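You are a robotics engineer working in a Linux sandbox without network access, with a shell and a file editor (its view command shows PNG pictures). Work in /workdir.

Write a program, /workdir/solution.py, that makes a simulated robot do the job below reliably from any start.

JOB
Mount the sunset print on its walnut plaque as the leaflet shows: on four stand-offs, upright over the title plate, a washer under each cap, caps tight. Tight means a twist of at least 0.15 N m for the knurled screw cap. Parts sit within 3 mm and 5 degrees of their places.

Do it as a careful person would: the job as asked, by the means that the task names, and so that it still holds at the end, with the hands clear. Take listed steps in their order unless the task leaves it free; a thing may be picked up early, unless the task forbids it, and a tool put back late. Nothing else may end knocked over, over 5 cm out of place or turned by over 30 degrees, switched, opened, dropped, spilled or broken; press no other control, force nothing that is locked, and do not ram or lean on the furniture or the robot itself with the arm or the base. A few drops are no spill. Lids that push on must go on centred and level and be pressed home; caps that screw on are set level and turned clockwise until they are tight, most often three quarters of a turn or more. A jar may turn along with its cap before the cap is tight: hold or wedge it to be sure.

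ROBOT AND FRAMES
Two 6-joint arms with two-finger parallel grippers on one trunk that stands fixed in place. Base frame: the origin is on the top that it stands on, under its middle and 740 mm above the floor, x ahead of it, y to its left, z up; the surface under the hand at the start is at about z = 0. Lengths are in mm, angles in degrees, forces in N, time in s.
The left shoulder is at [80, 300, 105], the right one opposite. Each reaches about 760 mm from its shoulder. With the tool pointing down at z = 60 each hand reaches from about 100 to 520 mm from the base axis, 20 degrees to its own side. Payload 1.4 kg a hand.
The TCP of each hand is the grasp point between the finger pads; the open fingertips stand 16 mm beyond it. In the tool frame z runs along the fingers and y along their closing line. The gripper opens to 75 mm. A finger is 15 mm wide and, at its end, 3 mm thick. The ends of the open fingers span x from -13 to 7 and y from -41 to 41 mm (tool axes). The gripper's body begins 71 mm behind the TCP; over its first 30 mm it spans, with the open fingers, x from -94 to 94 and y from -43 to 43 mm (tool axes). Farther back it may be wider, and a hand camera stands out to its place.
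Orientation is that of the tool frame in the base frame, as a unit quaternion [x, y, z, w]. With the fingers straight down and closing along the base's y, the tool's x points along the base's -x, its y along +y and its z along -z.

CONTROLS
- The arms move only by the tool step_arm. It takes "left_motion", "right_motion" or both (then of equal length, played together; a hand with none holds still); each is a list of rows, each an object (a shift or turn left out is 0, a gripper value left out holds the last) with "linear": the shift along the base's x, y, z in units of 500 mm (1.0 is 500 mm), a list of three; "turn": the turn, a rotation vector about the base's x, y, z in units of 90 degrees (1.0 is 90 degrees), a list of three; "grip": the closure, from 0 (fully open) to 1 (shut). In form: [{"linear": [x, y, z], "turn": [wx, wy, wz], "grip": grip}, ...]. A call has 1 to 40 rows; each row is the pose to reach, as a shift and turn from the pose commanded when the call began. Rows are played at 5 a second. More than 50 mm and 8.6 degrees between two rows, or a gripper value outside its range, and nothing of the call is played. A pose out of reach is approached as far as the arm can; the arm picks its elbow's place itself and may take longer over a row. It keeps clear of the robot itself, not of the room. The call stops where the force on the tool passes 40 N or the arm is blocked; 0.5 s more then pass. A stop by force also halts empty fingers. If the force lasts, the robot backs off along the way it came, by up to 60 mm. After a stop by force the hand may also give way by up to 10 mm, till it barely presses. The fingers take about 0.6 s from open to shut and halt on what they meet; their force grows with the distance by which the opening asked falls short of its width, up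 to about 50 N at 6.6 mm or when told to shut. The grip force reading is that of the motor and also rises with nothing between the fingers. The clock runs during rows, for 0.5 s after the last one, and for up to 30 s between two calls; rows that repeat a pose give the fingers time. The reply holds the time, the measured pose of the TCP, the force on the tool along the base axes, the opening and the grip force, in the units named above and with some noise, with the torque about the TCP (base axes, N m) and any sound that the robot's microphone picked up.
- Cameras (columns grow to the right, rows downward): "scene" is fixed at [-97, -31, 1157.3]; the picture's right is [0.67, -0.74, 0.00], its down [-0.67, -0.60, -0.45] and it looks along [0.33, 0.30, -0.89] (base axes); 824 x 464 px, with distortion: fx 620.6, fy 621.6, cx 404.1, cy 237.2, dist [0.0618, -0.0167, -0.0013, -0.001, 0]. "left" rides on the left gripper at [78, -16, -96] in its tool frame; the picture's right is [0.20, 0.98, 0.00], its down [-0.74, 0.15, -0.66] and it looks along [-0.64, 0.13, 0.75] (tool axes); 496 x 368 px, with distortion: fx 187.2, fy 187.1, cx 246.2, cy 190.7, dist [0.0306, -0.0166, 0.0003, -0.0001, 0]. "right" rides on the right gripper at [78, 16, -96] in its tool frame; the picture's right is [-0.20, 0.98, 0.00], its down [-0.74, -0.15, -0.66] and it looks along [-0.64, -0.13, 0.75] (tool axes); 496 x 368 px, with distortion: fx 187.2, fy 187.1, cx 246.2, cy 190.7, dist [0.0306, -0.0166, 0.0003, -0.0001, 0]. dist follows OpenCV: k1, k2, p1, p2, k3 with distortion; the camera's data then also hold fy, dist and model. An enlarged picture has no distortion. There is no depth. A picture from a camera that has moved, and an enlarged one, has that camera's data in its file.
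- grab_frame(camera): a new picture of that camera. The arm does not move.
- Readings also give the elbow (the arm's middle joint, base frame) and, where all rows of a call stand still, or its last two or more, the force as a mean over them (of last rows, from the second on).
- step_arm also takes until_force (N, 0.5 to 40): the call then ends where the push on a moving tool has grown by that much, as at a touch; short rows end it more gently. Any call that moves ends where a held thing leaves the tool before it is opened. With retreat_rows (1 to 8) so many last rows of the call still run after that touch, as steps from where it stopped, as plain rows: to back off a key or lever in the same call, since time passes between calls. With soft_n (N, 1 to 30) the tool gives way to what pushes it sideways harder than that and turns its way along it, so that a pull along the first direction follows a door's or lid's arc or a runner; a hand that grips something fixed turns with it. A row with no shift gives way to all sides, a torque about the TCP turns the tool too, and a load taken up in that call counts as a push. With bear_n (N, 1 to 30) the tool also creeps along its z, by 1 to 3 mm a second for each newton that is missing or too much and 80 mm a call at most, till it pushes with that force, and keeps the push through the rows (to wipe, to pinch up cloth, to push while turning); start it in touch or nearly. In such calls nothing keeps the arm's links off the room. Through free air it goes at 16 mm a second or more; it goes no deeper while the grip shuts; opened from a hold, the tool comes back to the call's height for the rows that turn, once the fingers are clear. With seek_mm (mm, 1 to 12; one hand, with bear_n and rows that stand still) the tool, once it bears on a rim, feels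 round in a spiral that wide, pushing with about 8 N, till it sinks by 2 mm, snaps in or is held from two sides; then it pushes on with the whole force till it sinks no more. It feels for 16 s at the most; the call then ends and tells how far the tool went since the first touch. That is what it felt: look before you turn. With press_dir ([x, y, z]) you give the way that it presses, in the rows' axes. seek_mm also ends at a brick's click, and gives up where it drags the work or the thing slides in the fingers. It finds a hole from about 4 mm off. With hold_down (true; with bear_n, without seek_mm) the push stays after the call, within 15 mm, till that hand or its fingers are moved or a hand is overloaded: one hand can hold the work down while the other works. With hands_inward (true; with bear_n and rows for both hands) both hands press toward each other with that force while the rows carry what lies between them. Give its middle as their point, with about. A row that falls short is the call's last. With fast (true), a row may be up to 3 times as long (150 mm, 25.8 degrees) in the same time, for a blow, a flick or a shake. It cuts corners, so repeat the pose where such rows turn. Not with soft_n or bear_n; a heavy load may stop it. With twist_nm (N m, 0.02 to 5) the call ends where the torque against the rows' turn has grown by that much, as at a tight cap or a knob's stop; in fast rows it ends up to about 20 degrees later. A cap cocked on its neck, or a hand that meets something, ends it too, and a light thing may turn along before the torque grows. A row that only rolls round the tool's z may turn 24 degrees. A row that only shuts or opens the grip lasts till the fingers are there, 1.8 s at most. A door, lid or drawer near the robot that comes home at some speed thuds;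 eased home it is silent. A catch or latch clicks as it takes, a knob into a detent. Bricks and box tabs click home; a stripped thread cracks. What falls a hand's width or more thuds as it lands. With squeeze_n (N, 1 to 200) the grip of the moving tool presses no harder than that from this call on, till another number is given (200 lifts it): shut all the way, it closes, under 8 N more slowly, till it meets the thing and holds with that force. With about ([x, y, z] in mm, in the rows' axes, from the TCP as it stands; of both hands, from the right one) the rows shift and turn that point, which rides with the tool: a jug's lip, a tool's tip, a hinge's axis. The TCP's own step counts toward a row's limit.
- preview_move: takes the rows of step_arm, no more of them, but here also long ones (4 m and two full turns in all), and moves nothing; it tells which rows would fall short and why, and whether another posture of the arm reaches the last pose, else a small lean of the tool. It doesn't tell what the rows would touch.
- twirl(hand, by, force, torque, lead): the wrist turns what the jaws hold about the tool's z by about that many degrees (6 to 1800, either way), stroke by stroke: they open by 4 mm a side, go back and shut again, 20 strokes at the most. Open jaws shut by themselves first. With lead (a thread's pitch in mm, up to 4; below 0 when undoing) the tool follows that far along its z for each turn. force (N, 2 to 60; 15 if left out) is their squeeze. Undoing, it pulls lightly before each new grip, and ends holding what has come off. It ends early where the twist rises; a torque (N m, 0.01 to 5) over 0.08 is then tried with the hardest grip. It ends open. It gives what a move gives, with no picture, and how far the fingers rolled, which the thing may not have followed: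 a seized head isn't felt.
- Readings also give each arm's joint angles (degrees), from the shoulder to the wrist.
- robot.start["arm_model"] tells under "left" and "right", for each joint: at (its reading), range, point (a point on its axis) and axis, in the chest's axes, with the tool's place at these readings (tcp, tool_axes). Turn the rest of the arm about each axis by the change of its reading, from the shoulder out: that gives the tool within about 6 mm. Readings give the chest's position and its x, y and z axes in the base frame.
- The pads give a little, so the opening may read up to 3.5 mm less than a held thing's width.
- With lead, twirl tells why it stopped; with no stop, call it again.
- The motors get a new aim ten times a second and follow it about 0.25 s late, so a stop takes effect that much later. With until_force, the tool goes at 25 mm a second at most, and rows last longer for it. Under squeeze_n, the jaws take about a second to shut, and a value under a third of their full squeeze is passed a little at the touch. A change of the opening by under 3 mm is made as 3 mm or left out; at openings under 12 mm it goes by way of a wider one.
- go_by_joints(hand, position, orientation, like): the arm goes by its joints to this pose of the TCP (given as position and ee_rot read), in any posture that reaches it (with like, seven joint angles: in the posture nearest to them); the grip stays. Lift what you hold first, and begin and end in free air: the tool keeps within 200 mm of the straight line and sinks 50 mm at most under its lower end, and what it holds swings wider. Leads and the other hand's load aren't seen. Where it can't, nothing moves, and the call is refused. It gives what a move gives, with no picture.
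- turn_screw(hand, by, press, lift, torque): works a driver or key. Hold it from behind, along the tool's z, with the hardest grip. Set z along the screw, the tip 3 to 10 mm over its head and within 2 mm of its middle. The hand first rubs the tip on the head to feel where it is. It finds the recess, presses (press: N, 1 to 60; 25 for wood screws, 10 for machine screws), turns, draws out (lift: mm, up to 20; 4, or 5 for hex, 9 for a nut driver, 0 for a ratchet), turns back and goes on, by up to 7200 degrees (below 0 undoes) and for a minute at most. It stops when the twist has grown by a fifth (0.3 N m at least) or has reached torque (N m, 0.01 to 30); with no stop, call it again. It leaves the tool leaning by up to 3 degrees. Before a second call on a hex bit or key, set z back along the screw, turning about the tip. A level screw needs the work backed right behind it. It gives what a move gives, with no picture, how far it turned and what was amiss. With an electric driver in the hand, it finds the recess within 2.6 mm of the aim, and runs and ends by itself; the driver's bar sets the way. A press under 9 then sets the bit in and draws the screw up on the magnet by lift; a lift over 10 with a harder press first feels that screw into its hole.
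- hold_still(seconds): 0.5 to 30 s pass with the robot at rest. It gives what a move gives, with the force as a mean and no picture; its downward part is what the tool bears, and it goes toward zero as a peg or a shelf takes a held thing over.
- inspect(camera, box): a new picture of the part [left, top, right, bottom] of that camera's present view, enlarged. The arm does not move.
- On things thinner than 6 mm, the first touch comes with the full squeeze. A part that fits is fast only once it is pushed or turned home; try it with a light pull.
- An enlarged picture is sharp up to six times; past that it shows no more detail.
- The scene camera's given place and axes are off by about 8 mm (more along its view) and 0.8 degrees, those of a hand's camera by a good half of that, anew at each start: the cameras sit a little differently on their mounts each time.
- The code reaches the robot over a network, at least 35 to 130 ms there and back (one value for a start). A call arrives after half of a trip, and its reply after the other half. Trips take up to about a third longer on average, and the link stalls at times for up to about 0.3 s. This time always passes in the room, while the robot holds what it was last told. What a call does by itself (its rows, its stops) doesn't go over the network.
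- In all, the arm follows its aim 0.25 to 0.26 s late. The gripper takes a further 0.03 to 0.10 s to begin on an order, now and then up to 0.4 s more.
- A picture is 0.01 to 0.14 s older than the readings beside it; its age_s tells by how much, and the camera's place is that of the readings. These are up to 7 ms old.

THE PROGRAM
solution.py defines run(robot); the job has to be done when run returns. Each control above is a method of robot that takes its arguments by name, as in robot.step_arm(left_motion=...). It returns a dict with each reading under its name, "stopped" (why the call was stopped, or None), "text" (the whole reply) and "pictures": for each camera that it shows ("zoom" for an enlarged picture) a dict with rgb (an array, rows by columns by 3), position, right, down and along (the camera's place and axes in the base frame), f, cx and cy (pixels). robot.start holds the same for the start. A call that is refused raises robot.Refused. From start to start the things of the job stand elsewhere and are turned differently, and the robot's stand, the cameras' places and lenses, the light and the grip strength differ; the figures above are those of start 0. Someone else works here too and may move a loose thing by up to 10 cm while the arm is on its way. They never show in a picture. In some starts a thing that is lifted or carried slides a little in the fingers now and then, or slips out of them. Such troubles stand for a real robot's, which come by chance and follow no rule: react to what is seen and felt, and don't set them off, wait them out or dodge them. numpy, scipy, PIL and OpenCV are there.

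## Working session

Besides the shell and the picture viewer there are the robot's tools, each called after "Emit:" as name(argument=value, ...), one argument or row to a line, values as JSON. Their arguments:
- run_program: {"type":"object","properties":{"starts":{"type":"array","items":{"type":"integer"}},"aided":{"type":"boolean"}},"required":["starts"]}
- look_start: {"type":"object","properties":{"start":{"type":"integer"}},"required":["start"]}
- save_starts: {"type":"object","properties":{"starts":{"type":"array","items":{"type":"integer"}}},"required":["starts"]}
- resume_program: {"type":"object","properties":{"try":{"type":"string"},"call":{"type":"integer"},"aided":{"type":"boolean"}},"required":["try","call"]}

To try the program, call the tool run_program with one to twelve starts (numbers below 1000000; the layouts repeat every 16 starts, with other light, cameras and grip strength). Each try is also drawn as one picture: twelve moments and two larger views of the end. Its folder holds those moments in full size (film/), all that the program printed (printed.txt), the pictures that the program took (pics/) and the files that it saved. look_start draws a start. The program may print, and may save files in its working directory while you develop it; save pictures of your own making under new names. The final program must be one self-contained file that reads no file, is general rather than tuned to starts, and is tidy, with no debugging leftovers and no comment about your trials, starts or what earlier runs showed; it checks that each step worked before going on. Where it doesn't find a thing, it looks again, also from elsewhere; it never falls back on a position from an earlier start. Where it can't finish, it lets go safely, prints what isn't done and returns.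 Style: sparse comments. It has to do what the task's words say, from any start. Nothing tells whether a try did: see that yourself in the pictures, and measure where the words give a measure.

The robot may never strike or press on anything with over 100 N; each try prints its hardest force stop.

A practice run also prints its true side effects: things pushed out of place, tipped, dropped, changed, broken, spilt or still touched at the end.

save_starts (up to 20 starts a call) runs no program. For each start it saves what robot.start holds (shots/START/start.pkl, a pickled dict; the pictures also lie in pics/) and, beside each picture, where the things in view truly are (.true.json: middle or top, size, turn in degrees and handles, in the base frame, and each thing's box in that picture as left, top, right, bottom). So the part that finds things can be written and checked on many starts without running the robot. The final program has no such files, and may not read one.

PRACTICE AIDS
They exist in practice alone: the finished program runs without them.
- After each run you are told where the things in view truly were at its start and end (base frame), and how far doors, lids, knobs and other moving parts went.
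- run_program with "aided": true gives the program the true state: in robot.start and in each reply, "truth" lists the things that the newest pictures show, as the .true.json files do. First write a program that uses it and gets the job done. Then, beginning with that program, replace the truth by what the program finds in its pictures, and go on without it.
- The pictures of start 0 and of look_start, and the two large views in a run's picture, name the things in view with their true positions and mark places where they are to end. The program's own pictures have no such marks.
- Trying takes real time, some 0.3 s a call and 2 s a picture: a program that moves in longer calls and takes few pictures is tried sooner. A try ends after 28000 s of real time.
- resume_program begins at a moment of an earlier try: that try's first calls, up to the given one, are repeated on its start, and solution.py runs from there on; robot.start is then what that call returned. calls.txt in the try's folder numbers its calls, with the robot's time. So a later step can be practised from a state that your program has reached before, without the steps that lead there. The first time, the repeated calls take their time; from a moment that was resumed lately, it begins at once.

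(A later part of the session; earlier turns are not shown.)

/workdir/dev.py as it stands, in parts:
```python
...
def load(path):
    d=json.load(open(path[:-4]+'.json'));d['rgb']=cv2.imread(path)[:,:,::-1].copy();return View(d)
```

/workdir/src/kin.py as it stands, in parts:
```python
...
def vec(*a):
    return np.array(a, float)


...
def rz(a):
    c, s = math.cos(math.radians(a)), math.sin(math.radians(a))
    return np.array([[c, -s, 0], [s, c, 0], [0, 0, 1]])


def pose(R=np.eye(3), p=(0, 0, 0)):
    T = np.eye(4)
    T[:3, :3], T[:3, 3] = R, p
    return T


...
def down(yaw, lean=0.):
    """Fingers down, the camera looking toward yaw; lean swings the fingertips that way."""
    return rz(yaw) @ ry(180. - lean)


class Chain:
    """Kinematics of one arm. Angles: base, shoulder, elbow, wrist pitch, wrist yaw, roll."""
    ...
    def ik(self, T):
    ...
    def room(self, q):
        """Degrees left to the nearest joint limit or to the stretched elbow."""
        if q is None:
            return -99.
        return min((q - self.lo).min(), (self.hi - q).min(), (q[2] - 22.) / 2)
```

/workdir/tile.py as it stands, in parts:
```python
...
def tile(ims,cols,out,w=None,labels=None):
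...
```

```bash
cd /workdir; cat src/edge.py pl0.py dev.py tile.py last.sh; cat exp/base.py exp/e5.py
```

```text
def warmth(c):
    return (c[..., 0] - c[..., 1]) / (c[..., 0] + c[..., 1] + 8.)


def light(c):
    return np.log(c.mean(-1) + 10.)


def soft(x, lo, hi):
    return np.clip((x - lo) / (hi - lo), 0., 1.)


def sample(img, px):
    px = px.astype(np.float32)
    flat = px.reshape(-1, px.shape[-2], 2)
    out = np.concatenate([cv2.remap(img, flat[i:i + 30000], None, cv2.INTER_LINEAR, borderMode=cv2.BORDER_REPLICATE)
                          for i in range(0, len(flat), 30000)])
    return out.reshape(px.shape[:-1] + img.shape[2:])


class Edges:
    """Points on a thing's edges. The outside lies toward D x (line of sight); r rounds the edge."""

    def __init__(self, P, D, test, r=0., sigma=.3):
        self.P, self.test, self.r, self.sigma = np.asarray(P, float), test, r, sigma
        self.D = np.broadcast_to(D, self.P.shape)

    def only(self, keep):
        return Edges(self.P[keep], self.D[keep], self.test, self.r, self.sigma)

    def seen_from(self, eye):
        N = unit(np.cross(self.D, eye - self.P))
        return self.P + self.r * N, N


def line(a, b, test, step=4., trim=0., **k):
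    a, b = vec(*a), vec(*b)
    d = np.linalg.norm(b - a)
    s = np.linspace(trim, d - trim, max(2, int(d / step)))
    return Edges(a + s[:, None] * (b - a) / d, (b - a) / d, test, **k)


def ring(c, radius, test, n=32, **k):
    a = np.arange(n) * 2 * np.pi / n
    return Edges(vec(*c) + radius * np.c_[np.cos(a), np.sin(a), 0 * a], np.c_[-np.sin(a), np.cos(a), 0 * a], test, **k)


def box_corners(half_x, half_y, z, y=0.):
    return vec((-half_x, y - half_y, z), (half_x, y - half_y, z), (half_x, y + half_y, z), (-half_x, y + half_y, z))


def probe(view, T, e, reach):
    """Looks across each edge point for the real edge. Gives model points, found pixels, normals, quality."""
    M = inv(view.T) @ T
    P, N = e.seen_from(inv(M)[:3, 3])
    C = app(M, P)
    px = view.pix(C)
    ok = (C[:, 2] > 25) & view.inside(px, 4)
    if view.hidden is not None:
        ok &= ~view.hidden(C)
    if not ok.any():
        return None
    P, N, px = P[ok], N[ok], px[ok]
    t = unit(view.pix(app(M, P + .1 * e.D[ok])) - px)
    n = np.c_[t[:, 1], -t[:, 0]]
    n *= np.sign(((view.pix(app(M, P + .1 * N)) - px) * n).sum(1))[:, None]
    g, k = 4, int(2 * reach) + 1
    s = np.arange(-k - g - 1, k + g + 2) * .5
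    at = px[:, None] + s[None, :, None] * n[:, None]
    prof = sum(sample(view.img, at + j * t[:, None]) for j in (-1, 0, 1)) / 3
    a, b = prof[:, :-2 * g], prof[:, 2 * g:]
    way = unit(b - a + 1e-3)
    steep = ((prof[:, g + 1:-g + 1] - prof[:, g - 1:-g - 1]) * way).sum(-1)
    good = e.test(a, b) * view.inside(at[:, g:-g], 2)
    score = good * np.sqrt(np.maximum(steep, 0) + 1) * (1 - .3 * (s[g:-g] / s[-g]) ** 2)
    best, rows = score[:, 1:-1].argmax(1) + 1, np.arange(len(P))
    near = (best + g)[:, None] + np.arange(-g, g + 1)
    level = (prof[rows[:, None], near] * way[rows, best][:, None]).sum(-1)
    rise = np.maximum(np.diff(level, axis=1), 0) ** 2 + 1e-6
    off = (rise * (s[near][:, 1:] - .25)).sum(1) / rise.sum(1)
    return P, px + off[:, None] * n, n, good[rows, best] * soft(steep[rows, best], 1., 5.)


class Fit:
    def __init__(self, T, cov, share, rms, shares):
        self.T, self.cov, self.share, self.rms, self.shares = T, cov, share, rms, shares

    def spread(self, p):
        """Standard deviation (mm) of where a point of the model lies."""
        J = np.c_[np.eye(3), np.cross(np.eye(3), self.T[:3, :3] @ p).T * np.pi / 180]
        return math.sqrt(np.trace(J @ self.cov @ J.T))


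def track(views, model, T0, mm, deg, reaches=(12, 6, 3, 2), start=None):
    """Fits a thing's pose to its edges. mm and deg tell how well T0 is known (base axes)."""
    T = T0 if start is None else start
    prior = np.diag(1 / np.r_[np.broadcast_to(mm, 3), np.broadcast_to(deg, 3)] ** 2.)
    for reach in reaches:
        found = []
        for v in views:
            for e in model(app(inv(T), v.T[:3, 3])):
                hit = probe(v, T, e, reach) if len(e.P) else None
                if hit:
                    found.append((v, e, *hit))
        if not found:
            return Fit(T0, np.linalg.inv(prior), 0., 9., {})
        for scale in np.geomspace(max(reach / 2, 1.), max(reach / 6, .5), 5):
            H = prior.copy()
            g = prior @ np.r_[T0[:3, 3] - T[:3, 3], logr(T0[:3, :3] @ T[:3, :3].T)]
            left = []
            for v, e, P, px, n, good in found:
                arm = P @ T[:3, :3].T
                C = app(inv(v.T), arm + T[:3, 3])
                at = v.pix(C)
                res = ((px - at) * n).sum(1)
                J = np.stack([((v.pix(C + .01 * d) - at) * n).sum(1) * 100 for d in v.T[:3, :3]], 1)
                J = np.c_[J, np.cross(arm, J) * np.pi / 180]
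                w = good / (1 + (res / (scale * e.sigma / .3)) ** 2) ** 2 / (2 * e.sigma) ** 2
                H += J.T @ (J * w[:, None])
                g += J.T @ (res * w)
                left.append(res)
            d = np.linalg.solve(H, g)
            T = pose(rotv(d[3:]) @ T[:3, :3], T[:3, 3] + d[:3])
    hits = [(f[5] > .3) & (np.abs(r) < 4 * f[1].sigma) for f, r in zip(found, left)]
    tests = {f[1].test for f in found}
    shares = {t: np.concatenate([h for f, h in zip(found, hits) if f[1].test is t]) for t in tests}
    hit, res = np.concatenate(hits), np.concatenate(left)
    fit = Fit(T, np.linalg.inv(H), hit.mean(), math.sqrt((res[hit] ** 2).sum() / max(hit.sum(), 1)),
              {t: (int(h.sum()), len(h)) for t, h in shares.items()})
    fit.found = found
    return fit
os_=__import__('os');os_.environ['MORE']='edge'
exec(open('/workdir/dev.py').read())
def wood_edge(a,b): return soft(warmth(a)-warmth(b),.05,.2)*soft(warmth(b),.03,-.02)*soft(warmth(a),.03,.1)*soft(light(a)-light(b),.5,.2)
def brass(c): return (c[...,1]-c[...,2])/(c[...,1]+c[...,2]+8)
def title_edge(a,b): return soft(light(a)-light(b),.15,.45)*soft(warmth(b),.03,.1)*soft(np.maximum(brass(a)-brass(b),(light(a)-light(b))/4-.05),.05,.2)
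def steel_edge(a,b): return soft(warmth(b)-warmth(a),.02,.1)*soft(warmth(b),.05,.1)*soft(light(a)-light(b),-.3,.2)
G=dict(hx=121.92,hy=91.44,top=20,r=3,sx=86.3,sy=48.26,oy=8.7,tx=40,ty=9,tc=-74.7,tz=20.3,sr=2.9,st=50.5,tr=2.1)
def plaque_model(G):
    def model(eye):
        out=[];c=box_corners(G['hx']-G['r'],G['hy']-G['r'],G['top']-G['r'])
        for a,b in zip(c,np.roll(c,-1,0)):
            if np.cross(b-a,UP)@(eye-a)<0: out.append(line(a,b,wood_edge,4,2,r=G['r']))
        c=box_corners(G['tx'],G['ty'],G['tz'],G['tc'])
        for a,b in zip(c,np.roll(c,-1,0)): out.append(line(a,b,title_edge,3,2))
        for p in box_corners(G['sx'],G['sy'],0,G['oy']):
            lo,hi=p+UP*G['top'],p+UP*G['st']
            out+=[line(lo,hi,steel_edge,3,2.5,r=G['sr']),line(hi,lo,steel_edge,3,2.5,r=G['sr'])]
            for c,sg in ((lo,1),(hi,-1)):
                e=ring(c,G['sr'] if sg>0 else G['tr'],steel_edge,16);out.append(e.only(sg*(unit(e.P-c)@unit((eye-c)*[1,1,0]))>(.3 if sg>0 else .7)))
        return out
    return model
def draw(v,T,model,z=2,fit=None):
    im=cv2.resize(v.rgb[:,:,::-1],None,fx=z,fy=z,interpolation=cv2.INTER_CUBIC)
    eye=app(inv(T),v.T[:3,3])
    for e in model(eye):
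        if not len(e.P):continue
        P,_=e.seen_from(eye);C=app(inv(v.T)@T,P);px=v.pix(C)
        for p in px[(C[:,2]>20)&v.inside(px)]: cv2.circle(im,tuple(np.round(((p+.5)*z-.5)*16).astype(int).tolist()),14,(255,255,0),-1,cv2.LINE_AA,4)
    return im
if __name__=='__main__':
    Tp=pose(rz(-87),(319,104,0));ims=[];m=plaque_model(G)
    for f in sorted(glob.glob('runs/005_start13/pics/*_left.png'))[1:]:
        v=load(f)
        fit=track([v],m,Tp,20,5,(30,20,12,6,3,2))
        Tc=Tp@inv(fit.T)@v.T
        print(f[-12:-9],f'{fit.share:.2f} {fit.rms:.2f}',[x for x in fit.shares.values()],Tc[:3,3]-v.T[:3,3],logr(Tc[:3,:3]@v.T[:3,:3].T),np.sqrt(np.diag(fit.cov)))
        ims.append(draw(v,fit.T,m)[:480])
    tile(ims[:6],2,'v/a.png',1700)
import json,pickle,glob,os,sys
for f in ['kin','cam']+os.environ.get('MORE','').split():
    exec(open(f'/workdir/src/{f}.py').read())
from tile import tile
np.set_printoptions(precision=2,suppress=True,linewidth=170)
def load(path):
    d=json.load(open(path[:-4]+'.json'));d['rgb']=cv2.imread(path)[:,:,::-1].copy();return View(d)
import sys,cv2,numpy as np
def tile(ims,cols,out,w=None,labels=None):
    h0=max(i.shape[0] for i in ims);w0=max(i.shape[1] for i in ims)
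    rows=(len(ims)+cols-1)//cols
    S=np.zeros((rows*h0,cols*w0,3),np.uint8)
    for k,i in enumerate(ims):
        y,x=k//cols*h0,k%cols*w0
        S[y:y+i.shape[0],x:x+i.shape[1]]=i
        if labels: cv2.putText(S,str(labels[k]),(x+4,y+16),0,.5,(0,255,255),1,cv2.LINE_AA)
    if w and S.shape[1]>w: S=cv2.resize(S,None,fx=w/S.shape[1],fy=w/S.shape[1],interpolation=cv2.INTER_AREA)
    cv2.imwrite(out,S)
if __name__=='__main__':
    f=sys.argv[2:]
    tile([cv2.imread(x) for x in f],int(sys.argv[1]),'/workdir/v/a.png',1700,[x.split('/')[-1][:-4] for x in f])
#!/bin/bash
ls -d /workdir/runs/* | tail -${1:-1}
import pickle
np.set_printoptions(precision=2,suppress=True,linewidth=170)
class Log:
    def __init__(s,robot):
        s.r=robot; s.log=[]; s.start=robot.start; s.Refused=robot.Refused; s.tag=None
        s.log.append(dict(name='start',args={},out={k:v for k,v in robot.start.items() if k!='pictures'},tag=None))
    def __getattr__(s,n):
        def f(**k):
            o=getattr(s.r,n)(**k)
            e={a:b for a,b in o.items() if a!='pictures'}
            e['pics']={c:{a:b for a,b in p.items() if a!='rgb'} for c,p in o['pictures'].items()}
            s.log.append(dict(name=n,args=k,out=e,tag=s.tag))
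            return o
        return f
    def save(s): pickle.dump(s.log,open('log.pkl','wb'))
class XArm:
    def __init__(s,robot,side):
        s.r=robot;s.side=side;s.c=Chain(side,robot.start['arm_model'][side],105.);s.take(robot.start);s.cmd=s.T.copy()
    def take(s,o):
        s.o=o;s.T=pose(Rot.from_quat(o[s.side+'_ee_rot']).as_matrix(),o[s.side+'_position']);s.q=s.c.angles(o[s.side+'_joint angles'])
        s.F=np.array(o[s.side+'_wrist_force'])
    def play(s,Ts,grip=None,**k):
        for i in range(0,len(Ts),40):
            rows=[]
            for T in Ts[i:i+40]:
                r={'linear':((T[:3,3]-s.cmd[:3,3])/500).tolist(),'turn':(logr(T[:3,:3]@s.cmd[:3,:3].T)/90).tolist()}
                if grip is not None:r['grip']=grip
                rows.append(r)
            o=s.r.step_arm(**{s.side+'_motion':rows},**k);s.take(o);s.cmd=Ts[i:i+40][-1]
            if o['stopped'] or 'reach' in o['text']: print('STOP',o['stopped'],[l for l in o['text'].split('\n') if 'reach' in l])
        return o
    def line(s,T,mm=40,deg=7,**k):
        d=T[:3,3]-s.cmd[:3,3];w=logr(T[:3,:3]@s.cmd[:3,:3].T)
        n=max(1,int(np.ceil(max(np.linalg.norm(d)/mm,np.linalg.norm(w)/deg))))
        return s.play([pose(rotv(w*i/n)@s.cmd[:3,:3],s.cmd[:3,3]+d*i/n) for i in range(1,n+1)],**k)
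    def joint(s,T,**k):
        a=s.c.ik(s.cmd);b=s.c.ik(T);assert s.c.room(b)>0,(b,)
        n=1
        while True:
            Ts=[s.c.fk(a+(b-a)*i/n) for i in range(n+1)]
            if all(np.linalg.norm(x[:3,3]-y[:3,3])<42 and np.linalg.norm(logr(x[:3,:3]@y[:3,:3].T))<8 for x,y in zip(Ts,Ts[1:])):break
            n+=1
        return s.play(Ts[1:],**k)
    def err(s):
        return f"p {s.T[:3,3]} e {s.T[:3,3]-s.cmd[:3,3]} eq {s.q-s.c.ik(s.cmd)} F {s.F}"
def run(robot):
    r=Log(robot)
    try: main(r)
    finally: r.save()
def main(r):
    for side,sg,azs in (('left',1,(65,35,5,-25,-55)),('right',-1,(55,25,-5,-35,-65))):
        A=XArm(r,side);home=A.cmd.copy()
        A.joint(pose(down(0),A.c.base+vec(280,0,45)))
        for k,a in enumerate(azs):
            rad=370 if a==65 else 330
            T=pose(down(a-90*sg,-25),A.c.base*[1,1,0]+rz(a)@vec(rad,0,165))
            r.tag=('survey',side,k)
            A.joint(T,grip=1 if k else 0)
            if k==0:
                r.tag=('open',side);r.inspect(camera=side,box=[150,110,350,258])
                A.line(A.cmd,grip=.5);A.line(A.cmd);r.tag=('half',side);r.inspect(camera=side,box=[150,110,350,258])
                A.line(A.cmd,grip=1);A.line(A.cmd);r.tag=('shut',side);r.inspect(camera=side,box=[150,110,350,258])
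                r.tag=('survey',side,k)
            r.grab_frame(camera=side)
        r.tag=None
        A.joint(pose(down(40*sg),A.c.base+rz(40*sg)@vec(280,0,40)))
```

View /workdir/start0/pics/000_scene.png

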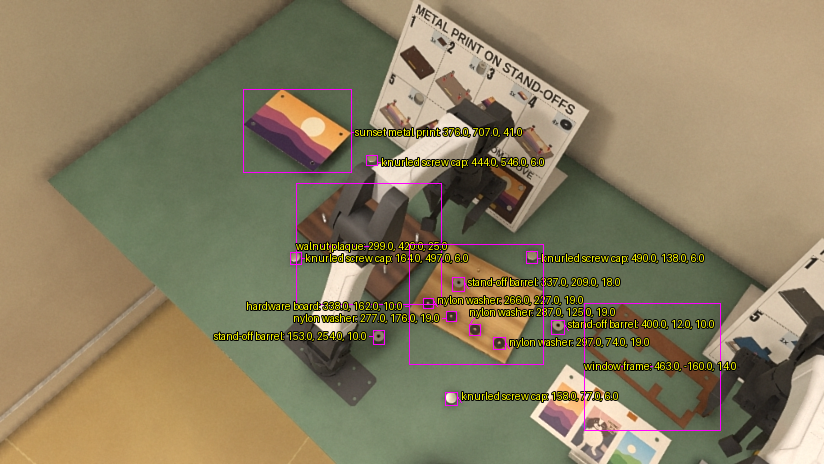

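```bash
cd /workdir; ls shots/0 shots/0/pics; python3 -c "
import json
for s in range(16):
    import glob
    seen={}
    for f in glob.glob(f'shots/{s}/pics/*.true.json'):
        for t in json.load(open(f))['things']:
            seen[t['name']]=t
    if s==0:
        for t in seen.values(): print({k:v for k,v in t.items() if k!='box'})
"
```

```text
shots/0:
pics
start.pkl

shots/0/pics:
000_left.json
000_left.png
000_left.true.json
000_right.json
000_right.png
000_right.true.json
000_scene.json
000_scene.png
000_scene.true.json
{'name': 'walnut plaque', 'centre': [299.0, 420.0, 25.0], 'size': [244.0, 183.0, 51.0], 'yaw': -91.0, 'tilt': 0, 'foot_top_z': [0.0, 51.0]}
{'name': 'sunset metal print', 'centre': [376.0, 707.0, 41.0], 'size': [203.0, 127.0, 1.0], 'yaw': -85.0, 'tilt': 0, 'foot_top_z': [40.0, 41.0]}
{'name': 'stand-off barrel', 'centre': [400.0, 12.0, 10.0], 'size': [21.0, 21.0, 19.0], 'yaw': 48.0, 'tilt': 0, 'foot_top_z': [0.0, 19.0]}
{'name': 'nylon washer', 'centre': [297.0, 74.0, 19.0], 'size': [21.0, 21.0, 3.0], 'yaw': -169.0, 'tilt': 0, 'foot_top_z': [17.0, 20.0]}
{'name': 'knurled screw cap', 'centre': [490.0, 138.0, 6.0], 'size': [22.0, 22.0, 12.0], 'yaw': 176.0, 'tilt': 0, 'foot_top_z': [0.0, 12.0]}
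{'name': 'hardware board', 'centre': [338.0, 162.0, 10.0], 'size': [210.0, 170.0, 20.0], 'yaw': -79.0, 'tilt': 0, 'foot_top_z': [0.0, 21.0]}
{'name': 'window frame', 'centre': [463.0, -160.0, 14.0], 'size': [245.0, 124.0, 28.0], 'yaw': -92.0, 'tilt': 0, 'foot_top_z': [0.0, 28.0]}
```

```bash
cd /workdir; sed -i 's/rad=370 if a==65 else 330/rad=365 if a==65 else 330/; s/vec(rad,0,165)/vec(rad,0,135 if a==65 else 145)/' exp/e5.py
cat > t.py <<'E'
exec(open('dev.py').read())
st=pickle.load(open('shots/0/start.pkl','rb'))
for side,sg,azs in (('left',1,(65,35,5,-25,-55)),('right',-1,(55,25,-5,-35,-65))):
    c=Chain(side,st['arm_model'][side],105.)
    print(c.lo,c.hi,c.ik(pose(down(0),c.base+vec(280,0,45))))
    for a in azs:
        rad=365 if a==65 else 330
        T=pose(down(a-90*sg,-25),c.base*[1,1,0]+rz(a)@vec(rad,0,135 if a==65 else 145))
        q=c.ik(T);print(side,a,q,c.room(q))
E
python3 t.py; cat src/kin.py src/cam.py exp/base.py exp/e5.py > solution.py
```

```text
[-173.  -88.    2.  -88.  -88. -118.] [148. 118. 175.  88.  88. 118.] [ 0.   11.62 86.06 82.32  0.   -0.  ]
left 65 [48.21 26.77 77.05 83.86 23.87 71.58] 4.1435219171754625
left 35 [16.54 19.13 85.56 83.71 23.63 69.78] 4.292041510790455
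left 5 [-13.46  19.13  85.56  83.71  23.63  69.78] 4.292041510790398
left -25 [-43.46  19.13  85.56  83.71  23.63  69.78] 4.292041510790398
left -55 [-73.46  19.13  85.56  83.71  23.63  69.78] 4.292041510790398
[-148.  -88.    2.  -88.  -88. -118.] [173. 118. 175.  88.  88. 118.] [ 0.   11.62 86.06 82.32  0.   -0.  ]
right 55 [ 73.46  19.13  85.56  83.71 -23.63 -69.78] 4.292041510790398
right 25 [ 43.46  19.13  85.56  83.71 -23.63 -69.78] 4.292041510790398
right -5 [ 13.46  19.13  85.56  83.71 -23.63 -69.78] 4.292041510790398
right -35 [-16.54  19.13  85.56  83.71 -23.63 -69.78] 4.292041510790455
right -65 [-46.54  19.13  85.56  83.71 -23.63 -69.78] 4.292041510790398
```

Emit:
run_program(
  starts=[0,1,2,3,4,5,6,7],
  aided=true,
)

```text
start 0: the program ran to its end; ended at 37 s after 38 calls; force stops 0; side effects: none; picture: runs/010_start0/film.png
truly, at the start (base frame, mm): walnut plaque middle [299.0, 420.0, 25.0], turned -91.0 degrees; sunset metal print middle [376.0, 707.0, 41.0], turned -85.0 degrees; stand-off barrel middle [337.0, 209.0, 18.0], turned 7.0 degrees; nylon washer middle [266.0, 227.0, 19.0], turned -169.0 degrees; stand-off barrel middle [471.0, 286.0, 10.0], turned 172.0 degrees; nylon washer middle [277.0, 176.0, 19.0], turned -169.0 degrees; stand-off barrel middle [153.0, 254.0, 10.0], turned -2.0 degrees; nylon washer middle [287.0, 125.0, 19.0], turned -169.0 degrees; stand-off barrel middle [400.0, 12.0, 10.0], turned 48.0 degrees; nylon washer middle [297.0, 74.0, 19.0], turned -169.0 degrees; knurled screw cap middle [164.0, 497.0, 6.0], turned 69.0 degrees; knurled screw cap middle [444.0, 546.0, 6.0], turned -31.0 degrees; knurled screw cap middle [158.0, 77.0, 6.0], turned -35.0 degrees; knurled screw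 cap middle [490.0, 138.0, 6.0], turned 176.0 degrees; hardware board middle [338.0, 162.0, 10.0], turned -79.0 degrees; window frame middle [463.0, -160.0, 14.0], turned -92.0 degrees
truly, at the end (base frame, mm): walnut plaque middle [299.0, 420.0, 25.0], turned -91.0 degrees; sunset metal print middle [376.0, 707.0, 41.0], turned -85.0 degrees; stand-off barrel middle [337.0, 209.0, 18.0], turned 7.0 degrees; nylon washer middle [266.0, 227.0, 19.0], turned -169.0 degrees; stand-off barrel middle [471.0, 286.0, 10.0], turned 172.0 degrees; nylon washer middle [277.0, 176.0, 19.0], turned -169.0 degrees; stand-off barrel middle [153.0, 254.0, 10.0], turned -2.0 degrees; nylon washer middle [287.0, 125.0, 19.0], turned -169.0 degrees; stand-off barrel middle [400.0, 12.0, 10.0], turned 48.0 degrees; nylon washer middle [297.0, 74.0, 19.0], turned -169.0 degrees; knurled screw cap middle [444.0, 546.0, 6.0], turned -31.0 degrees; knurled screw cap middle [158.0, 77.0, 6.0], turned -35.0 degrees; knurled screw cap middle [490.0, 138.0, 6.0], turned 176.0 degrees; register board middle [298.0, -430.0, 15.0], turned -90.0 degrees; small photo panel middle [283.0, -622.0, 18.0], turned -88.0 degrees; small photo panel middle [283.0, -710.0, 18.0], turned -93.0 degrees

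start 1: the program ran to its end; ended at 37 s after 38 calls; force stops 0; side effects: none; picture: runs/010_start1/film.png
truly, at the start (base frame, mm): walnut plaque middle [270.0, 391.0, 25.0], turned -67.0 degrees; sunset metal print middle [385.0, 696.0, 41.0], turned -103.0 degrees; stand-off barrel middle [182.0, 163.0, 10.0], turned 97.0 degrees; nylon washer middle [265.0, 188.0, 19.0], turned -180.0 degrees; stand-off barrel middle [425.0, 186.0, 10.0], turned -90.0 degrees; nylon washer middle [265.0, 136.0, 19.0], turned -180.0 degrees; stand-off barrel middle [351.0, 99.0, 18.0], turned 166.0 degrees; nylon washer middle [265.0, 84.0, 19.0], turned -180.0 degrees; stand-off barrel middle [536.0, 185.0, 10.0], turned -151.0 degrees; nylon washer middle [265.0, 32.0, 19.0], turned -180.0 degrees; knurled screw cap middle [456.0, 332.0, 6.0], turned 3.0 degrees; knurled screw cap middle [197.0, -2.0, 6.0], turned 130.0 degrees; knurled screw cap middle [441.0, 79.0, 6.0], turned -69.0 degrees; knurled screw cap middle [370.0, 23.0, 14.0], turned -89.0 degrees; window frame middle [463.0, -210.0, 14.0], turned -92.0 degrees; transfer card middle [291.0, -205.0, 14.0], turned -87.0 degrees
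truly, at the end (base frame, mm): walnut plaque middle [270.0, 391.0, 25.0], turned -67.0 degrees; sunset metal print middle [385.0, 696.0, 41.0], turned -103.0 degrees; stand-off barrel middle [182.0, 163.0, 10.0], turned 97.0 degrees; nylon washer middle [265.0, 188.0, 19.0], turned -180.0 degrees; stand-off barrel middle [425.0, 186.0, 10.0], turned -90.0 degrees; nylon washer middle [265.0, 136.0, 19.0], turned -180.0 degrees; stand-off barrel middle [351.0, 99.0, 18.0], turned 166.0 degrees; nylon washer middle [265.0, 84.0, 19.0], turned -180.0 degrees; stand-off barrel middle [536.0, 185.0, 10.0], turned -151.0 degrees; nylon washer middle [265.0, 32.0, 19.0], turned -180.0 degrees; knurled screw cap middle [456.0, 332.0, 6.0], turned 3.0 degrees; knurled screw cap middle [197.0, -2.0, 6.0], turned 130.0 degrees; knurled screw cap middle [441.0, 79.0, 6.0], turned -69.0 degrees; knurled screw cap middle [370.0, 23.0, 14.0], turned -89.0 degrees; register board middle [298.0, -480.0, 15.0], turned -90.0 degrees; small photo panel middle [283.0, -672.0, 18.0], turned -88.0 degrees

start 2: the program ran to its end; ended at 39 s after 38 calls; force stops 0; side effects: none; picture: runs/010_start2/film.png
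truly, at the start (base frame, mm): walnut plaque middle [314.0, 90.0, 25.0], turned -90.0 degrees; sunset metal print middle [243.0, 412.0, 41.0], turned -51.0 degrees; stand-off barrel middle [464.0, -34.0, 10.0], turned -166.0 degrees; nylon washer middle [265.0, -112.0, 19.0], turned -180.0 degrees; stand-off barrel middle [308.0, -306.0, 10.0], turned -16.0 degrees; nylon washer middle [265.0, -164.0, 19.0], turned -180.0 degrees; stand-off barrel middle [447.0, 137.0, 10.0], turned -49.0 degrees; nylon washer middle [265.0, -216.0, 19.0], turned -180.0 degrees; stand-off barrel middle [499.0, -323.0, 10.0], turned 83.0 degrees; nylon washer middle [265.0, -268.0, 19.0], turned -180.0 degrees; knurled screw cap middle [147.0, 39.0, 6.0], turned 38.0 degrees; knurled screw cap middle [537.0, -163.0, 6.0], turned -40.0 degrees; knurled screw cap middle [311.0, -178.0, 14.0], turned 153.0 degrees; knurled screw cap middle [149.0, -120.0, 6.0], turned -164.0 degrees; hardware board middle [323.0, -190.0, 10.0], turned -90.0 degrees; window frame middle [463.0, -510.0, 14.0], turned -92.0 degrees
truly, at the end (base frame, mm): walnut plaque middle [314.0, 90.0, 25.0], turned -90.0 degrees; sunset metal print middle [243.0, 412.0, 41.0], turned -51.0 degrees; stand-off barrel middle [464.0, -34.0, 10.0], turned -166.0 degrees; nylon washer middle [265.0, -112.0, 19.0], turned -180.0 degrees; stand-off barrel middle [308.0, -306.0, 10.0], turned -16.0 degrees; nylon washer middle [265.0, -164.0, 19.0], turned -180.0 degrees; stand-off barrel middle [447.0, 137.0, 10.0], turned -49.0 degrees; nylon washer middle [265.0, -216.0, 19.0], turned -180.0 degrees; stand-off barrel middle [499.0, -323.0, 10.0], turned 83.0 degrees; nylon washer middle [265.0, -268.0, 19.0],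 turned -180.0 degrees; knurled screw cap middle [147.0, 39.0, 6.0], turned 38.0 degrees; knurled screw cap middle [537.0, -163.0, 6.0], turned -40.0 degrees; knurled screw cap middle [311.0, -178.0, 14.0], turned 153.0 degrees; knurled screw cap middle [149.0, -120.0, 6.0], turned -164.0 degrees; transfer card middle [291.0, -505.0, 14.0], turned -87.0 degrees; window frame middle [463.0, -510.0, 14.0], turned -92.0 degrees

start 3: the program ran to its end; ended at 40 s after 38 calls; force stops 0; side effects: none; picture: runs/010_start3/film.png
truly, at the start (base frame, mm): walnut plaque middle [188.0, 568.0, 25.0], turned -7.0 degrees; sunset metal print middle [212.0, 795.0, 41.0], turned -89.0 degrees; stand-off barrel middle [318.0, 310.0, 18.0], turned -57.0 degrees; nylon washer middle [253.0, 400.0, 19.0], turned -179.0 degrees; stand-off barrel middle [352.0, 587.0, 10.0], turned -111.0 degrees; stand-off barrel middle [409.0, 171.0, 10.0], turned -129.0 degrees; stand-off barrel middle [150.0, 414.0, 10.0], turned -82.0 degrees; nylon washer middle [255.0, 244.0, 19.0], turned -179.0 degrees; knurled screw cap middle [407.0, 221.0, 10.0], turned 76.0 degrees; knurled screw cap middle [325.0, 228.0, 14.0], turned -118.0 degrees; knurled screw cap middle [297.0, 171.0, 6.0], turned -65.0 degrees; knurled screw cap middle [167.0, 267.0, 6.0], turned -64.0 degrees; hardware board middle [312.0, 323.0, 10.0], turned -89.0 degrees; leaflet middle [587.0, -330.0, 133.0], turned -90.0 degrees; register board middle [248.0, -330.0, 15.0], turned -90.0 degrees; window frame middle [413.0, -60.0, 14.0], turned -92.0 degrees
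truly, at the end (base frame, mm): walnut plaque middle [188.0, 568.0, 25.0], turned -7.0 degrees; sunset metal print middle [212.0, 795.0, 41.0], turned -89.0 degrees; stand-off barrel middle [318.0, 310.0, 18.0], turned -57.0 degrees; nylon washer middle [254.0, 348.0, 19.0], turned -179.0 degrees; stand-off barrel middle [409.0, 171.0, 10.0], turned -129.0 degrees; nylon washer middle [255.0, 296.0, 19.0], turned -179.0 degrees; stand-off barrel middle [150.0, 414.0, 10.0], turned -82.0 degrees; nylon washer middle [255.0, 244.0, 19.0], turned -179.0 degrees; knurled screw cap middle [407.0, 221.0, 10.0], turned 76.0 degrees; knurled screw cap middle [325.0, 228.0, 14.0], turned -118.0 degrees; knurled screw cap middle [297.0, 171.0, 6.0], turned -65.0 degrees; knurled screw cap middle [167.0, 267.0, 6.0], turned -64.0 degrees; small photo panel middle [233.0, -522.0, 18.0], turned -88.0 degrees; small photo panel middle [233.0, -610.0, 18.0], turned -93.0 degrees; panel rest middle [233.0, -610.0, 9.0], turned -90.0 degrees; register board middle [248.0, -330.0, 15.0], turned -90.0 degrees

start 4: the program ran to its end; ended at 30 s after 38 calls; force stops 1, the hardest at 45 N; side effects: none; picture: runs/010_start4/film.png
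truly, at the start (base frame, mm): walnut plaque middle [222.0, 14.0, 25.0], turned -100.0 degrees; sunset metal print middle [252.0, 292.0, 41.0], turned -63.0 degrees; stand-off barrel middle [454.0, -143.0, 10.0], turned -46.0 degrees; nylon washer middle [265.0, -212.0, 19.0], turned -180.0 degrees; nylon washer middle [265.0, -264.0, 19.0], turned -180.0 degrees; stand-off barrel middle [448.0, -327.0, 10.0], turned -127.0 degrees; nylon washer middle [265.0, -316.0, 19.0], turned -180.0 degrees; stand-off barrel middle [122.0, -417.0, 10.0], turned -115.0 degrees; nylon washer middle [265.0, -368.0, 19.0], turned -180.0 degrees; knurled screw cap middle [424.0, -80.0, 6.0], turned -139.0 degrees; knurled screw cap middle [340.0, -403.0, 10.0], turned -135.0 degrees; knurled screw cap middle [486.0, -102.0, 6.0], turned 89.0 degrees; knurled screw cap middle [544.0, -375.0, 6.0], turned -48.0 degrees; hardware board middle [323.0, -290.0, 10.0], turned -90.0 degrees; print rest middle [252.0, 292.0, 20.0], turned -66.0 degrees; leaflet middle [621.0, -24.0, 133.0], turned -87.0 degrees
truly, at the end (base frame, mm): walnut plaque middle [222.0, 14.0, 25.0], turned -100.0 degrees; sunset metal print middle [252.0, 292.0, 41.0], turned -63.0 degrees; stand-off barrel middle [454.0, -143.0, 10.0], turned -46.0 degrees; nylon washer middle [265.0, -212.0, 19.0], turned -180.0 degrees; nylon washer middle [265.0, -264.0, 19.0], turned -180.0 degrees; stand-off barrel middle [448.0, -327.0, 10.0], turned -127.0 degrees; nylon washer middle [265.0, -316.0, 19.0], turned -180.0 degrees; stand-off barrel middle [122.0, -417.0, 10.0], turned -115.0 degrees; nylon washer middle [265.0, -368.0, 19.0], turned -180.0 degrees; knurled screw cap middle [424.0, -80.0, 6.0],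 turned -139.0 degrees; knurled screw cap middle [340.0, -403.0, 10.0], turned -135.0 degrees; knurled screw cap middle [486.0, -102.0, 6.0], turned 89.0 degrees; knurled screw cap middle [544.0, -375.0, 6.0], turned -48.0 degrees; transfer card middle [291.0, -605.0, 14.0], turned -87.0 degrees; hardware board middle [323.0, -290.0, 10.0], turned -90.0 degrees; window frame middle [463.0, -610.0, 14.0], turned -92.0 degrees
STOP stopped in row 9 (left hand): the force on the tool passed its limit at 45 N (the readings are from after the stop); the commanded pose is now the measured one []
STOP None ['left hand out of reach, approached as far as the arm can: row 1 (row 1: joint 4 at its end (1 is at the shoulder); short by 38.0 mm and 6.0 degrees)']
STOP None ['left hand out of reach, approached as far as the arm can: row 1 (row 1: joint 4 at its end (1 is at the shoulder); short by 35.0 mm and 6.0 degrees)']
STOP None ['left hand out of reach, approached as far as the arm can: row 1 (row 1: joint 4 at its end (1 is at the shoulder); short by 34.0 mm and 6.0 degrees)']
STOP None ['left hand out of reach, approached as far as the arm can: row 1 (row 1: joint 4 at its end (1 is at the shoulder); short by 34.0 mm and 6.0 degrees)']
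STOP None ['left hand out of reach, approached as far as the arm can: row 1 (row 1: joint 4 at its end (1 is at the shoulder); short by 26.0 mm and 8.0 degrees)']

start 5: the program ran to its end; ended at 37 s after 38 calls; force stops 0; side effects: none; picture: runs/010_start5/film.png
truly, at the start (base frame, mm): walnut plaque middle [314.0, 430.0, 25.0], turned 10.0 degrees; sunset metal print middle [383.0, 711.0, 41.0], turned -59.0 degrees; stand-off barrel middle [163.0, 257.0, 10.0], turned -54.0 degrees; nylon washer middle [261.0, 235.0, 19.0], turned 178.0 degrees; stand-off barrel middle [460.0, 224.0, 10.0], turned -119.0 degrees; nylon washer middle [259.0, 183.0, 19.0], turned 178.0 degrees; stand-off barrel middle [338.0, 230.0, 18.0], turned -88.0 degrees; nylon washer middle [257.0, 131.0, 19.0], turned 178.0 degrees; stand-off barrel middle [383.0, 9.0, 10.0], turned -125.0 degrees; nylon washer middle [256.0, 79.0, 19.0], turned 178.0 degrees; knurled screw cap middle [459.0, 139.0, 6.0], turned -180.0 degrees; knurled screw cap middle [179.0, 178.0, 6.0], turned 98.0 degrees; knurled screw cap middle [152.0, 51.0, 6.0], turned -61.0 degrees; knurled screw cap middle [325.0, 6.0, 6.0], turned 14.0 degrees; window frame middle [463.0, -210.0, 14.0], turned -92.0 degrees; transfer card middle [291.0, -205.0, 14.0], turned -87.0 degrees
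truly, at the end (base frame, mm): walnut plaque middle [314.0, 430.0, 25.0], turned 10.0 degrees; sunset metal print middle [383.0, 711.0, 41.0], turned -59.0 degrees; stand-off barrel middle [163.0, 257.0, 10.0], turned -54.0 degrees; nylon washer middle [261.0, 235.0, 19.0], turned 178.0 degrees; stand-off barrel middle [460.0, 224.0, 10.0], turned -119.0 degrees; nylon washer middle [259.0, 183.0, 19.0], turned 178.0 degrees; stand-off barrel middle [338.0, 230.0, 18.0], turned -88.0 degrees; nylon washer middle [257.0, 131.0, 19.0], turned 178.0 degrees; stand-off barrel middle [383.0, 9.0, 10.0], turned -125.0 degrees; nylon washer middle [256.0, 79.0, 19.0], turned 178.0 degrees; knurled screw cap middle [459.0, 139.0, 6.0], turned -180.0 degrees; knurled screw cap middle [179.0, 178.0, 6.0], turned 98.0 degrees; knurled screw cap middle [152.0, 51.0, 6.0], turned -61.0 degrees; knurled screw cap middle [325.0, 6.0, 6.0], turned 14.0 degrees; register board middle [298.0, -480.0, 15.0], turned -90.0 degrees; small photo panel middle [283.0, -672.0, 18.0], turned -88.0 degrees

start 6: the program ran to its end; ended at 37 s after 38 calls; force stops 0; side effects: none; picture: runs/010_start6/film.png
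truly, at the start (base frame, mm): walnut plaque middle [312.0, 536.0, 25.0], turned -106.0 degrees; sunset metal print middle [325.0, 828.0, 41.0], turned -48.0 degrees; nylon washer middle [215.0, 338.0, 19.0], turned -180.0 degrees; stand-off barrel middle [399.0, 116.0, 10.0], turned -66.0 degrees; nylon washer middle [215.0, 286.0, 19.0], turned -180.0 degrees; stand-off barrel middle [261.0, 355.0, 18.0], turned -119.0 degrees; nylon washer middle [215.0, 234.0, 19.0], turned -180.0 degrees; stand-off barrel middle [319.0, 265.0, 18.0], turned -156.0 degrees; nylon washer middle [215.0, 182.0, 19.0], turned -180.0 degrees; knurled screw cap middle [144.0, 316.0, 6.0], turned -111.0 degrees; knurled screw cap middle [270.0, 125.0, 6.0], turned -154.0 degrees; knurled screw cap middle [467.0, 218.0, 6.0], turned 7.0 degrees; knurled screw cap middle [323.0, 327.0, 14.0], turned 36.0 degrees; hardware board middle [273.0, 260.0, 10.0], turned -90.0 degrees; leaflet middle [587.0, -330.0, 133.0], turned -90.0 degrees; register board middle [248.0, -330.0, 15.0], turned -90.0 degrees
truly, at the end (base frame, mm): walnut plaque middle [312.0, 536.0, 25.0], turned -106.0 degrees; sunset metal print middle [325.0, 828.0, 41.0], turned -48.0 degrees; nylon washer middle [215.0, 338.0, 19.0], turned -180.0 degrees; stand-off barrel middle [399.0, 116.0, 10.0], turned -66.0 degrees; nylon washer middle [215.0, 286.0, 19.0], turned -180.0 degrees; stand-off barrel middle [261.0, 355.0, 18.0], turned -119.0 degrees; nylon washer middle [215.0, 234.0, 19.0], turned -180.0 degrees; stand-off barrel middle [319.0, 265.0, 18.0], turned -156.0 degrees; nylon washer middle [215.0, 182.0, 19.0], turned -180.0 degrees; knurled screw cap middle [144.0, 316.0, 6.0], turned -111.0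 degrees; knurled screw cap middle [270.0, 125.0, 6.0], turned -154.0 degrees; knurled screw cap middle [467.0, 218.0, 6.0], turned 7.0 degrees; knurled screw cap middle [323.0, 327.0, 14.0], turned 36.0 degrees; small photo panel middle [233.0, -522.0, 18.0], turned -88.0 degrees; small photo panel middle [233.0, -610.0, 18.0], turned -93.0 degrees; panel rest middle [233.0, -610.0, 9.0], turned -90.0 degrees

start 7: the program ran to its end; ended at 38 s after 38 calls; force stops 0; side effects: none; picture: runs/010_start7/film.png
truly, at the start (base frame, mm): walnut plaque middle [288.0, 215.0, 25.0], turned -170.0 degrees; sunset metal print middle [309.0, 486.0, 41.0], turned -58.0 degrees; stand-off barrel middle [314.0, -146.0, 18.0], turned 0.0 degrees; nylon washer middle [166.0, -50.0, 19.0], turned -155.0 degrees; stand-off barrel middle [463.0, 17.0, 10.0], turned 77.0 degrees; nylon washer middle [188.0, -97.0, 19.0], turned -155.0 degrees; stand-off barrel middle [107.0, 154.0, 10.0], turned 12.0 degrees; nylon washer middle [210.0, -144.0, 19.0], turned -155.0 degrees; stand-off barrel middle [358.0, -264.0, 10.0], turned 136.0 degrees; nylon washer middle [231.0, -192.0, 19.0], turned -155.0 degrees; knurled screw cap middle [412.0, -5.0, 6.0], turned -74.0 degrees; knurled screw cap middle [357.0, -176.0, 10.0], turned 136.0 degrees; knurled screw cap middle [213.0, -261.0, 6.0], turned 32.0 degrees; knurled screw cap middle [508.0, -99.0, 6.0], turned 92.0 degrees; window frame middle [463.0, -410.0, 14.0], turned -92.0 degrees; transfer card middle [291.0, -405.0, 14.0], turned -87.0 degrees
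truly, at the end (base frame, mm): walnut plaque middle [288.0, 215.0, 25.0], turned -170.0 degrees; sunset metal print middle [309.0, 486.0, 41.0], turned -58.0 degrees; stand-off barrel middle [314.0, -146.0, 18.0], turned 0.0 degrees; nylon washer middle [166.0, -50.0, 19.0], turned -155.0 degrees; stand-off barrel middle [463.0, 17.0, 10.0], turned 77.0 degrees; nylon washer middle [188.0, -97.0, 19.0], turned -155.0 degrees; stand-off barrel middle [107.0, 154.0, 10.0], turned 12.0 degrees; nylon washer middle [210.0, -144.0, 19.0], turned -155.0 degrees; stand-off barrel middle [358.0, -264.0, 10.0], turned 136.0 degrees; nylon washer middle [231.0, -192.0, 19.0], turned -155.0 degrees; knurled screw cap middle [412.0, -5.0, 6.0], turned -74.0 degrees; knurled screw cap middle [357.0, -176.0, 10.0], turned 136.0 degrees; knurled screw cap middle [213.0, -261.0, 6.0], turned 32.0 degrees; knurled screw cap middle [508.0, -99.0, 6.0], turned 92.0 degrees; transfer card middle [291.0, -405.0, 14.0], turned -87.0 degrees; register board middle [298.0, -680.0, 15.0], turned -90.0 degrees
```

View /workdir/runs/010_start4/film.png

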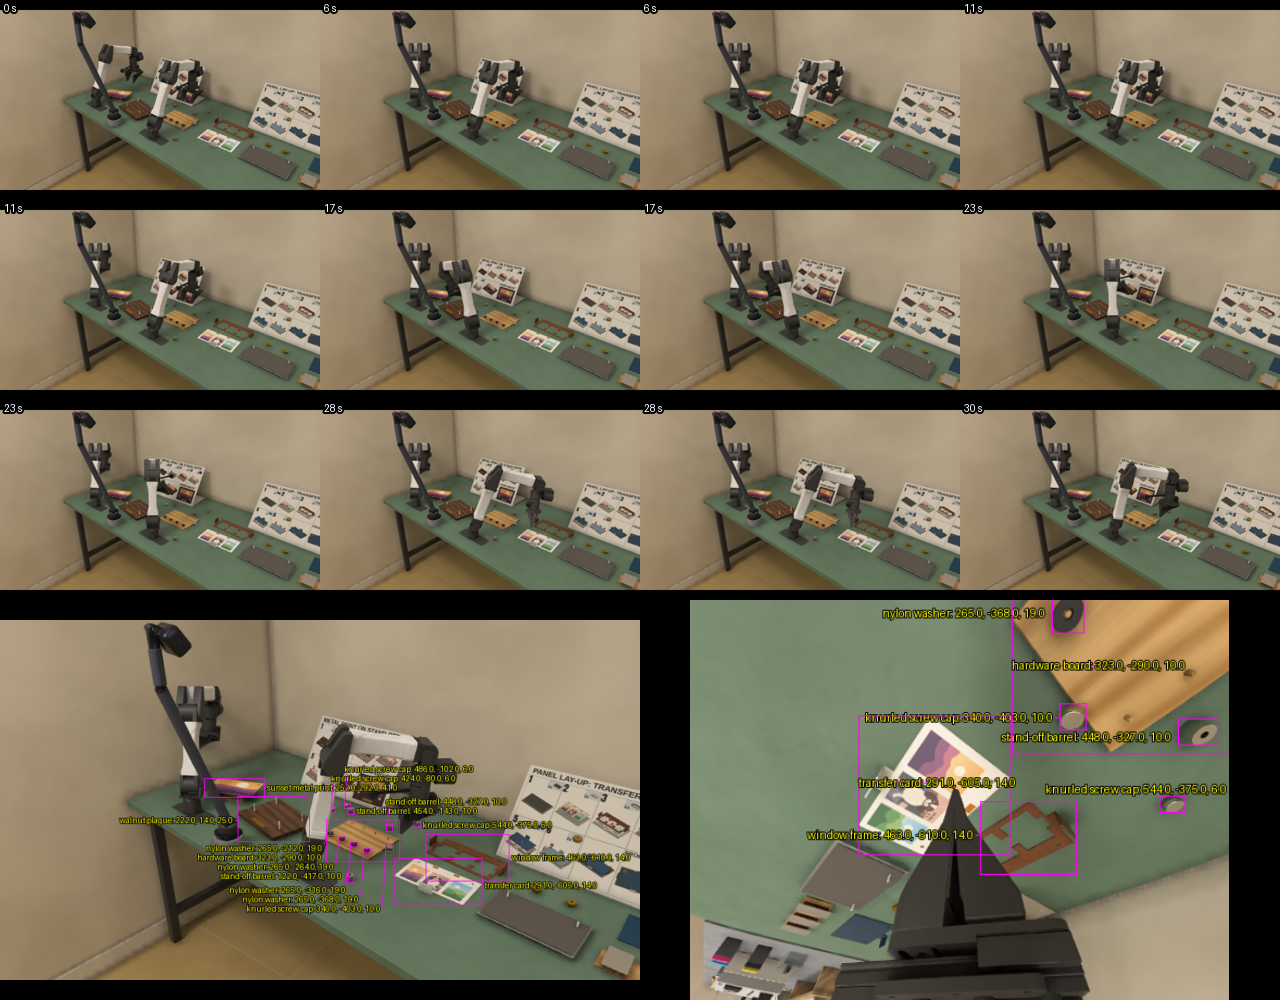

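```bash
cd /workdir; head -20 runs/010_start4/calls.txt | cut -c1-200; python3 - <<'E'
import pickle
L=pickle.load(open('runs/010_start4/log.pkl','rb'))
for e in L[:4]:
    o=e['out'];print(e['name'],o.get('left_position'),o.get('left_ee_rot'),o.get('left_joint angles'),o.get('left_wrist_force'),o.get('stopped'))
for s in range(16):
    st=pickle.load(open(f'shots/{s}/start.pkl','rb'));print(s,st['left_position'],st['right_position'],st['left_ee_rot'])
E
```

```text
1 1.0 s step_arm
2 3.8 s step_arm
3 3.9 s inspect
4 4.8 s step_arm
5 5.6 s step_arm
6 5.7 s inspect
7 6.7 s step_arm
8 7.5 s step_arm
9 7.5 s inspect
10 7.6 s grab_frame
11 8.4 s step_arm
12 8.5 s grab_frame
13 9.3 s step_arm
14 9.3 s grab_frame
15 10.1 s step_arm
16 10.2 s grab_frame
17 11.0 s step_arm
18 11.1 s grab_frame
19 11.9 s step_arm
20 12.9 s step_arm
start [397.8, 293.7, 112.4] [-0.005, 1.0, -0.007, -0.004] [0.5, 25.1, 0.0, 76.8, 78.6, 89.2, 1.0] [-0.5, 1.0, -0.9] None
step_arm [348.6, 296.1, 154.2] [-0.003, 1.0, -0.006, 0.015] [0.3, 12.0, 0.0, 84.3, 81.9, 89.3, 0.7] [2.0, 0.1, 2.1] None
step_arm [256.1, 545.9, 141.9] [0.277, 0.95, -0.02, -0.144] [-37.7, 21.2, 0.0, 80.1, 90.5, 102.0, -68.9] [3.2, 1.7, 0.5] stopped in row 9 (left hand): the force on the tool passed its limit at 45 N (the readings are from after the stop); the commanded pose is now the measured one
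inspect None None None None None
0 [397.4, 293.0, 111.6] [398.1, -294.0, 121.7] [-0.004, 1.0, -0.007, -0.006]
1 [398.1, 293.4, 113.0] [398.9, -293.7, 121.9] [-0.004, 1.0, -0.008, -0.004]
2 [397.0, 293.3, 113.2] [398.2, -294.0, 122.3] [-0.004, 1.0, -0.008, -0.006]
3 [398.3, 292.5, 113.1] [398.2, -294.2, 121.4] [-0.003, 1.0, -0.008, -0.004]
4 [397.8, 293.7, 112.4] [398.7, -293.1, 121.0] [-0.005, 1.0, -0.007, -0.004]
5 [396.1, 293.7, 114.4] [399.3, -294.8, 122.0] [-0.003, 1.0, -0.007, -0.008]
6 [398.1, 293.5, 107.8] [399.0, -293.8, 120.9] [-0.004, 1.0, -0.008, -0.004]
7 [397.5, 293.2, 111.9] [398.5, -293.0, 121.3] [-0.002, 1.0, -0.007, -0.005]
8 [398.7, 292.7, 107.3] [398.0, -293.1, 121.5] [-0.003, 1.0, -0.008, -0.004]
9 [396.9, 293.8, 111.1] [398.8, -293.9, 120.4] [-0.005, 1.0, -0.007, -0.007]
10 [397.1, 293.4, 112.8] [398.3, -293.4, 120.9] [-0.003, 1.0, -0.007, -0.004]
11 [398.3, 293.4, 108.2] [397.8, -293.2, 121.4] [-0.004, 1.0, -0.007, -0.005]
12 [398.6, 293.6, 115.0] [398.7, -294.0, 121.8] [-0.003, 1.0, -0.006, -0.004]
13 [395.0, 293.3, 119.6] [398.5, -293.7, 122.5] [-0.003, 1.0, -0.006, -0.008]
14 [398.5, 292.7, 109.8] [398.6, -293.7, 126.0] [-0.003, 1.0, -0.008, -0.004]
15 [398.2, 292.8, 112.7] [399.3, -293.3, 120.9] [-0.002, 1.0, -0.009, -0.004]
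```

```bash
cd /workdir; ls runs/010_start4/pics/*.png | head -30 | tr '\n' ' '; ls runs/010_start4/film; python3 tile.py 2 shots/4/pics/000_scene.png runs/010_start4/pics/*_left.png  shots/4/pics/000_left.png >/dev/null; python3 -c "
from tile import *
import glob
f=['shots/4/pics/000_scene.png','shots/4/pics/000_left.png']+sorted(glob.glob('runs/010_start4/pics/*_left.png'))[1:2]+sorted(glob.glob('runs/010_start4/film/*'))[1:2]
tile([cv2.imread(x) for x in f],2,'v/a.png',1700)"
```

```text
runs/010_start4/pics/000_left.png runs/010_start4/pics/000_right.png runs/010_start4/pics/000_scene.png runs/010_start4/pics/003_zoom.png runs/010_start4/pics/007_zoom.png runs/010_start4/pics/010_zoom.png runs/010_start4/pics/011_left.png runs/010_start4/pics/013_left.png runs/010_start4/pics/015_left.png runs/010_start4/pics/017_left.png runs/010_start4/pics/020_left.png runs/010_start4/pics/025_zoom.png runs/010_start4/pics/028_zoom.png runs/010_start4/pics/031_zoom.png runs/010_start4/pics/032_right.png runs/010_start4/pics/035_right.png runs/010_start4/pics/037_right.png runs/010_start4/pics/039_right.png runs/010_start4/pics/042_right.png 00_0s.png
01_6s.png
02_6s.png
03_11s.png
04_11s.png
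05_17s.png
06_17s.png
07_23s.png
08_23s.png
09_28s.png
10_28s.png
11_30s.png
```

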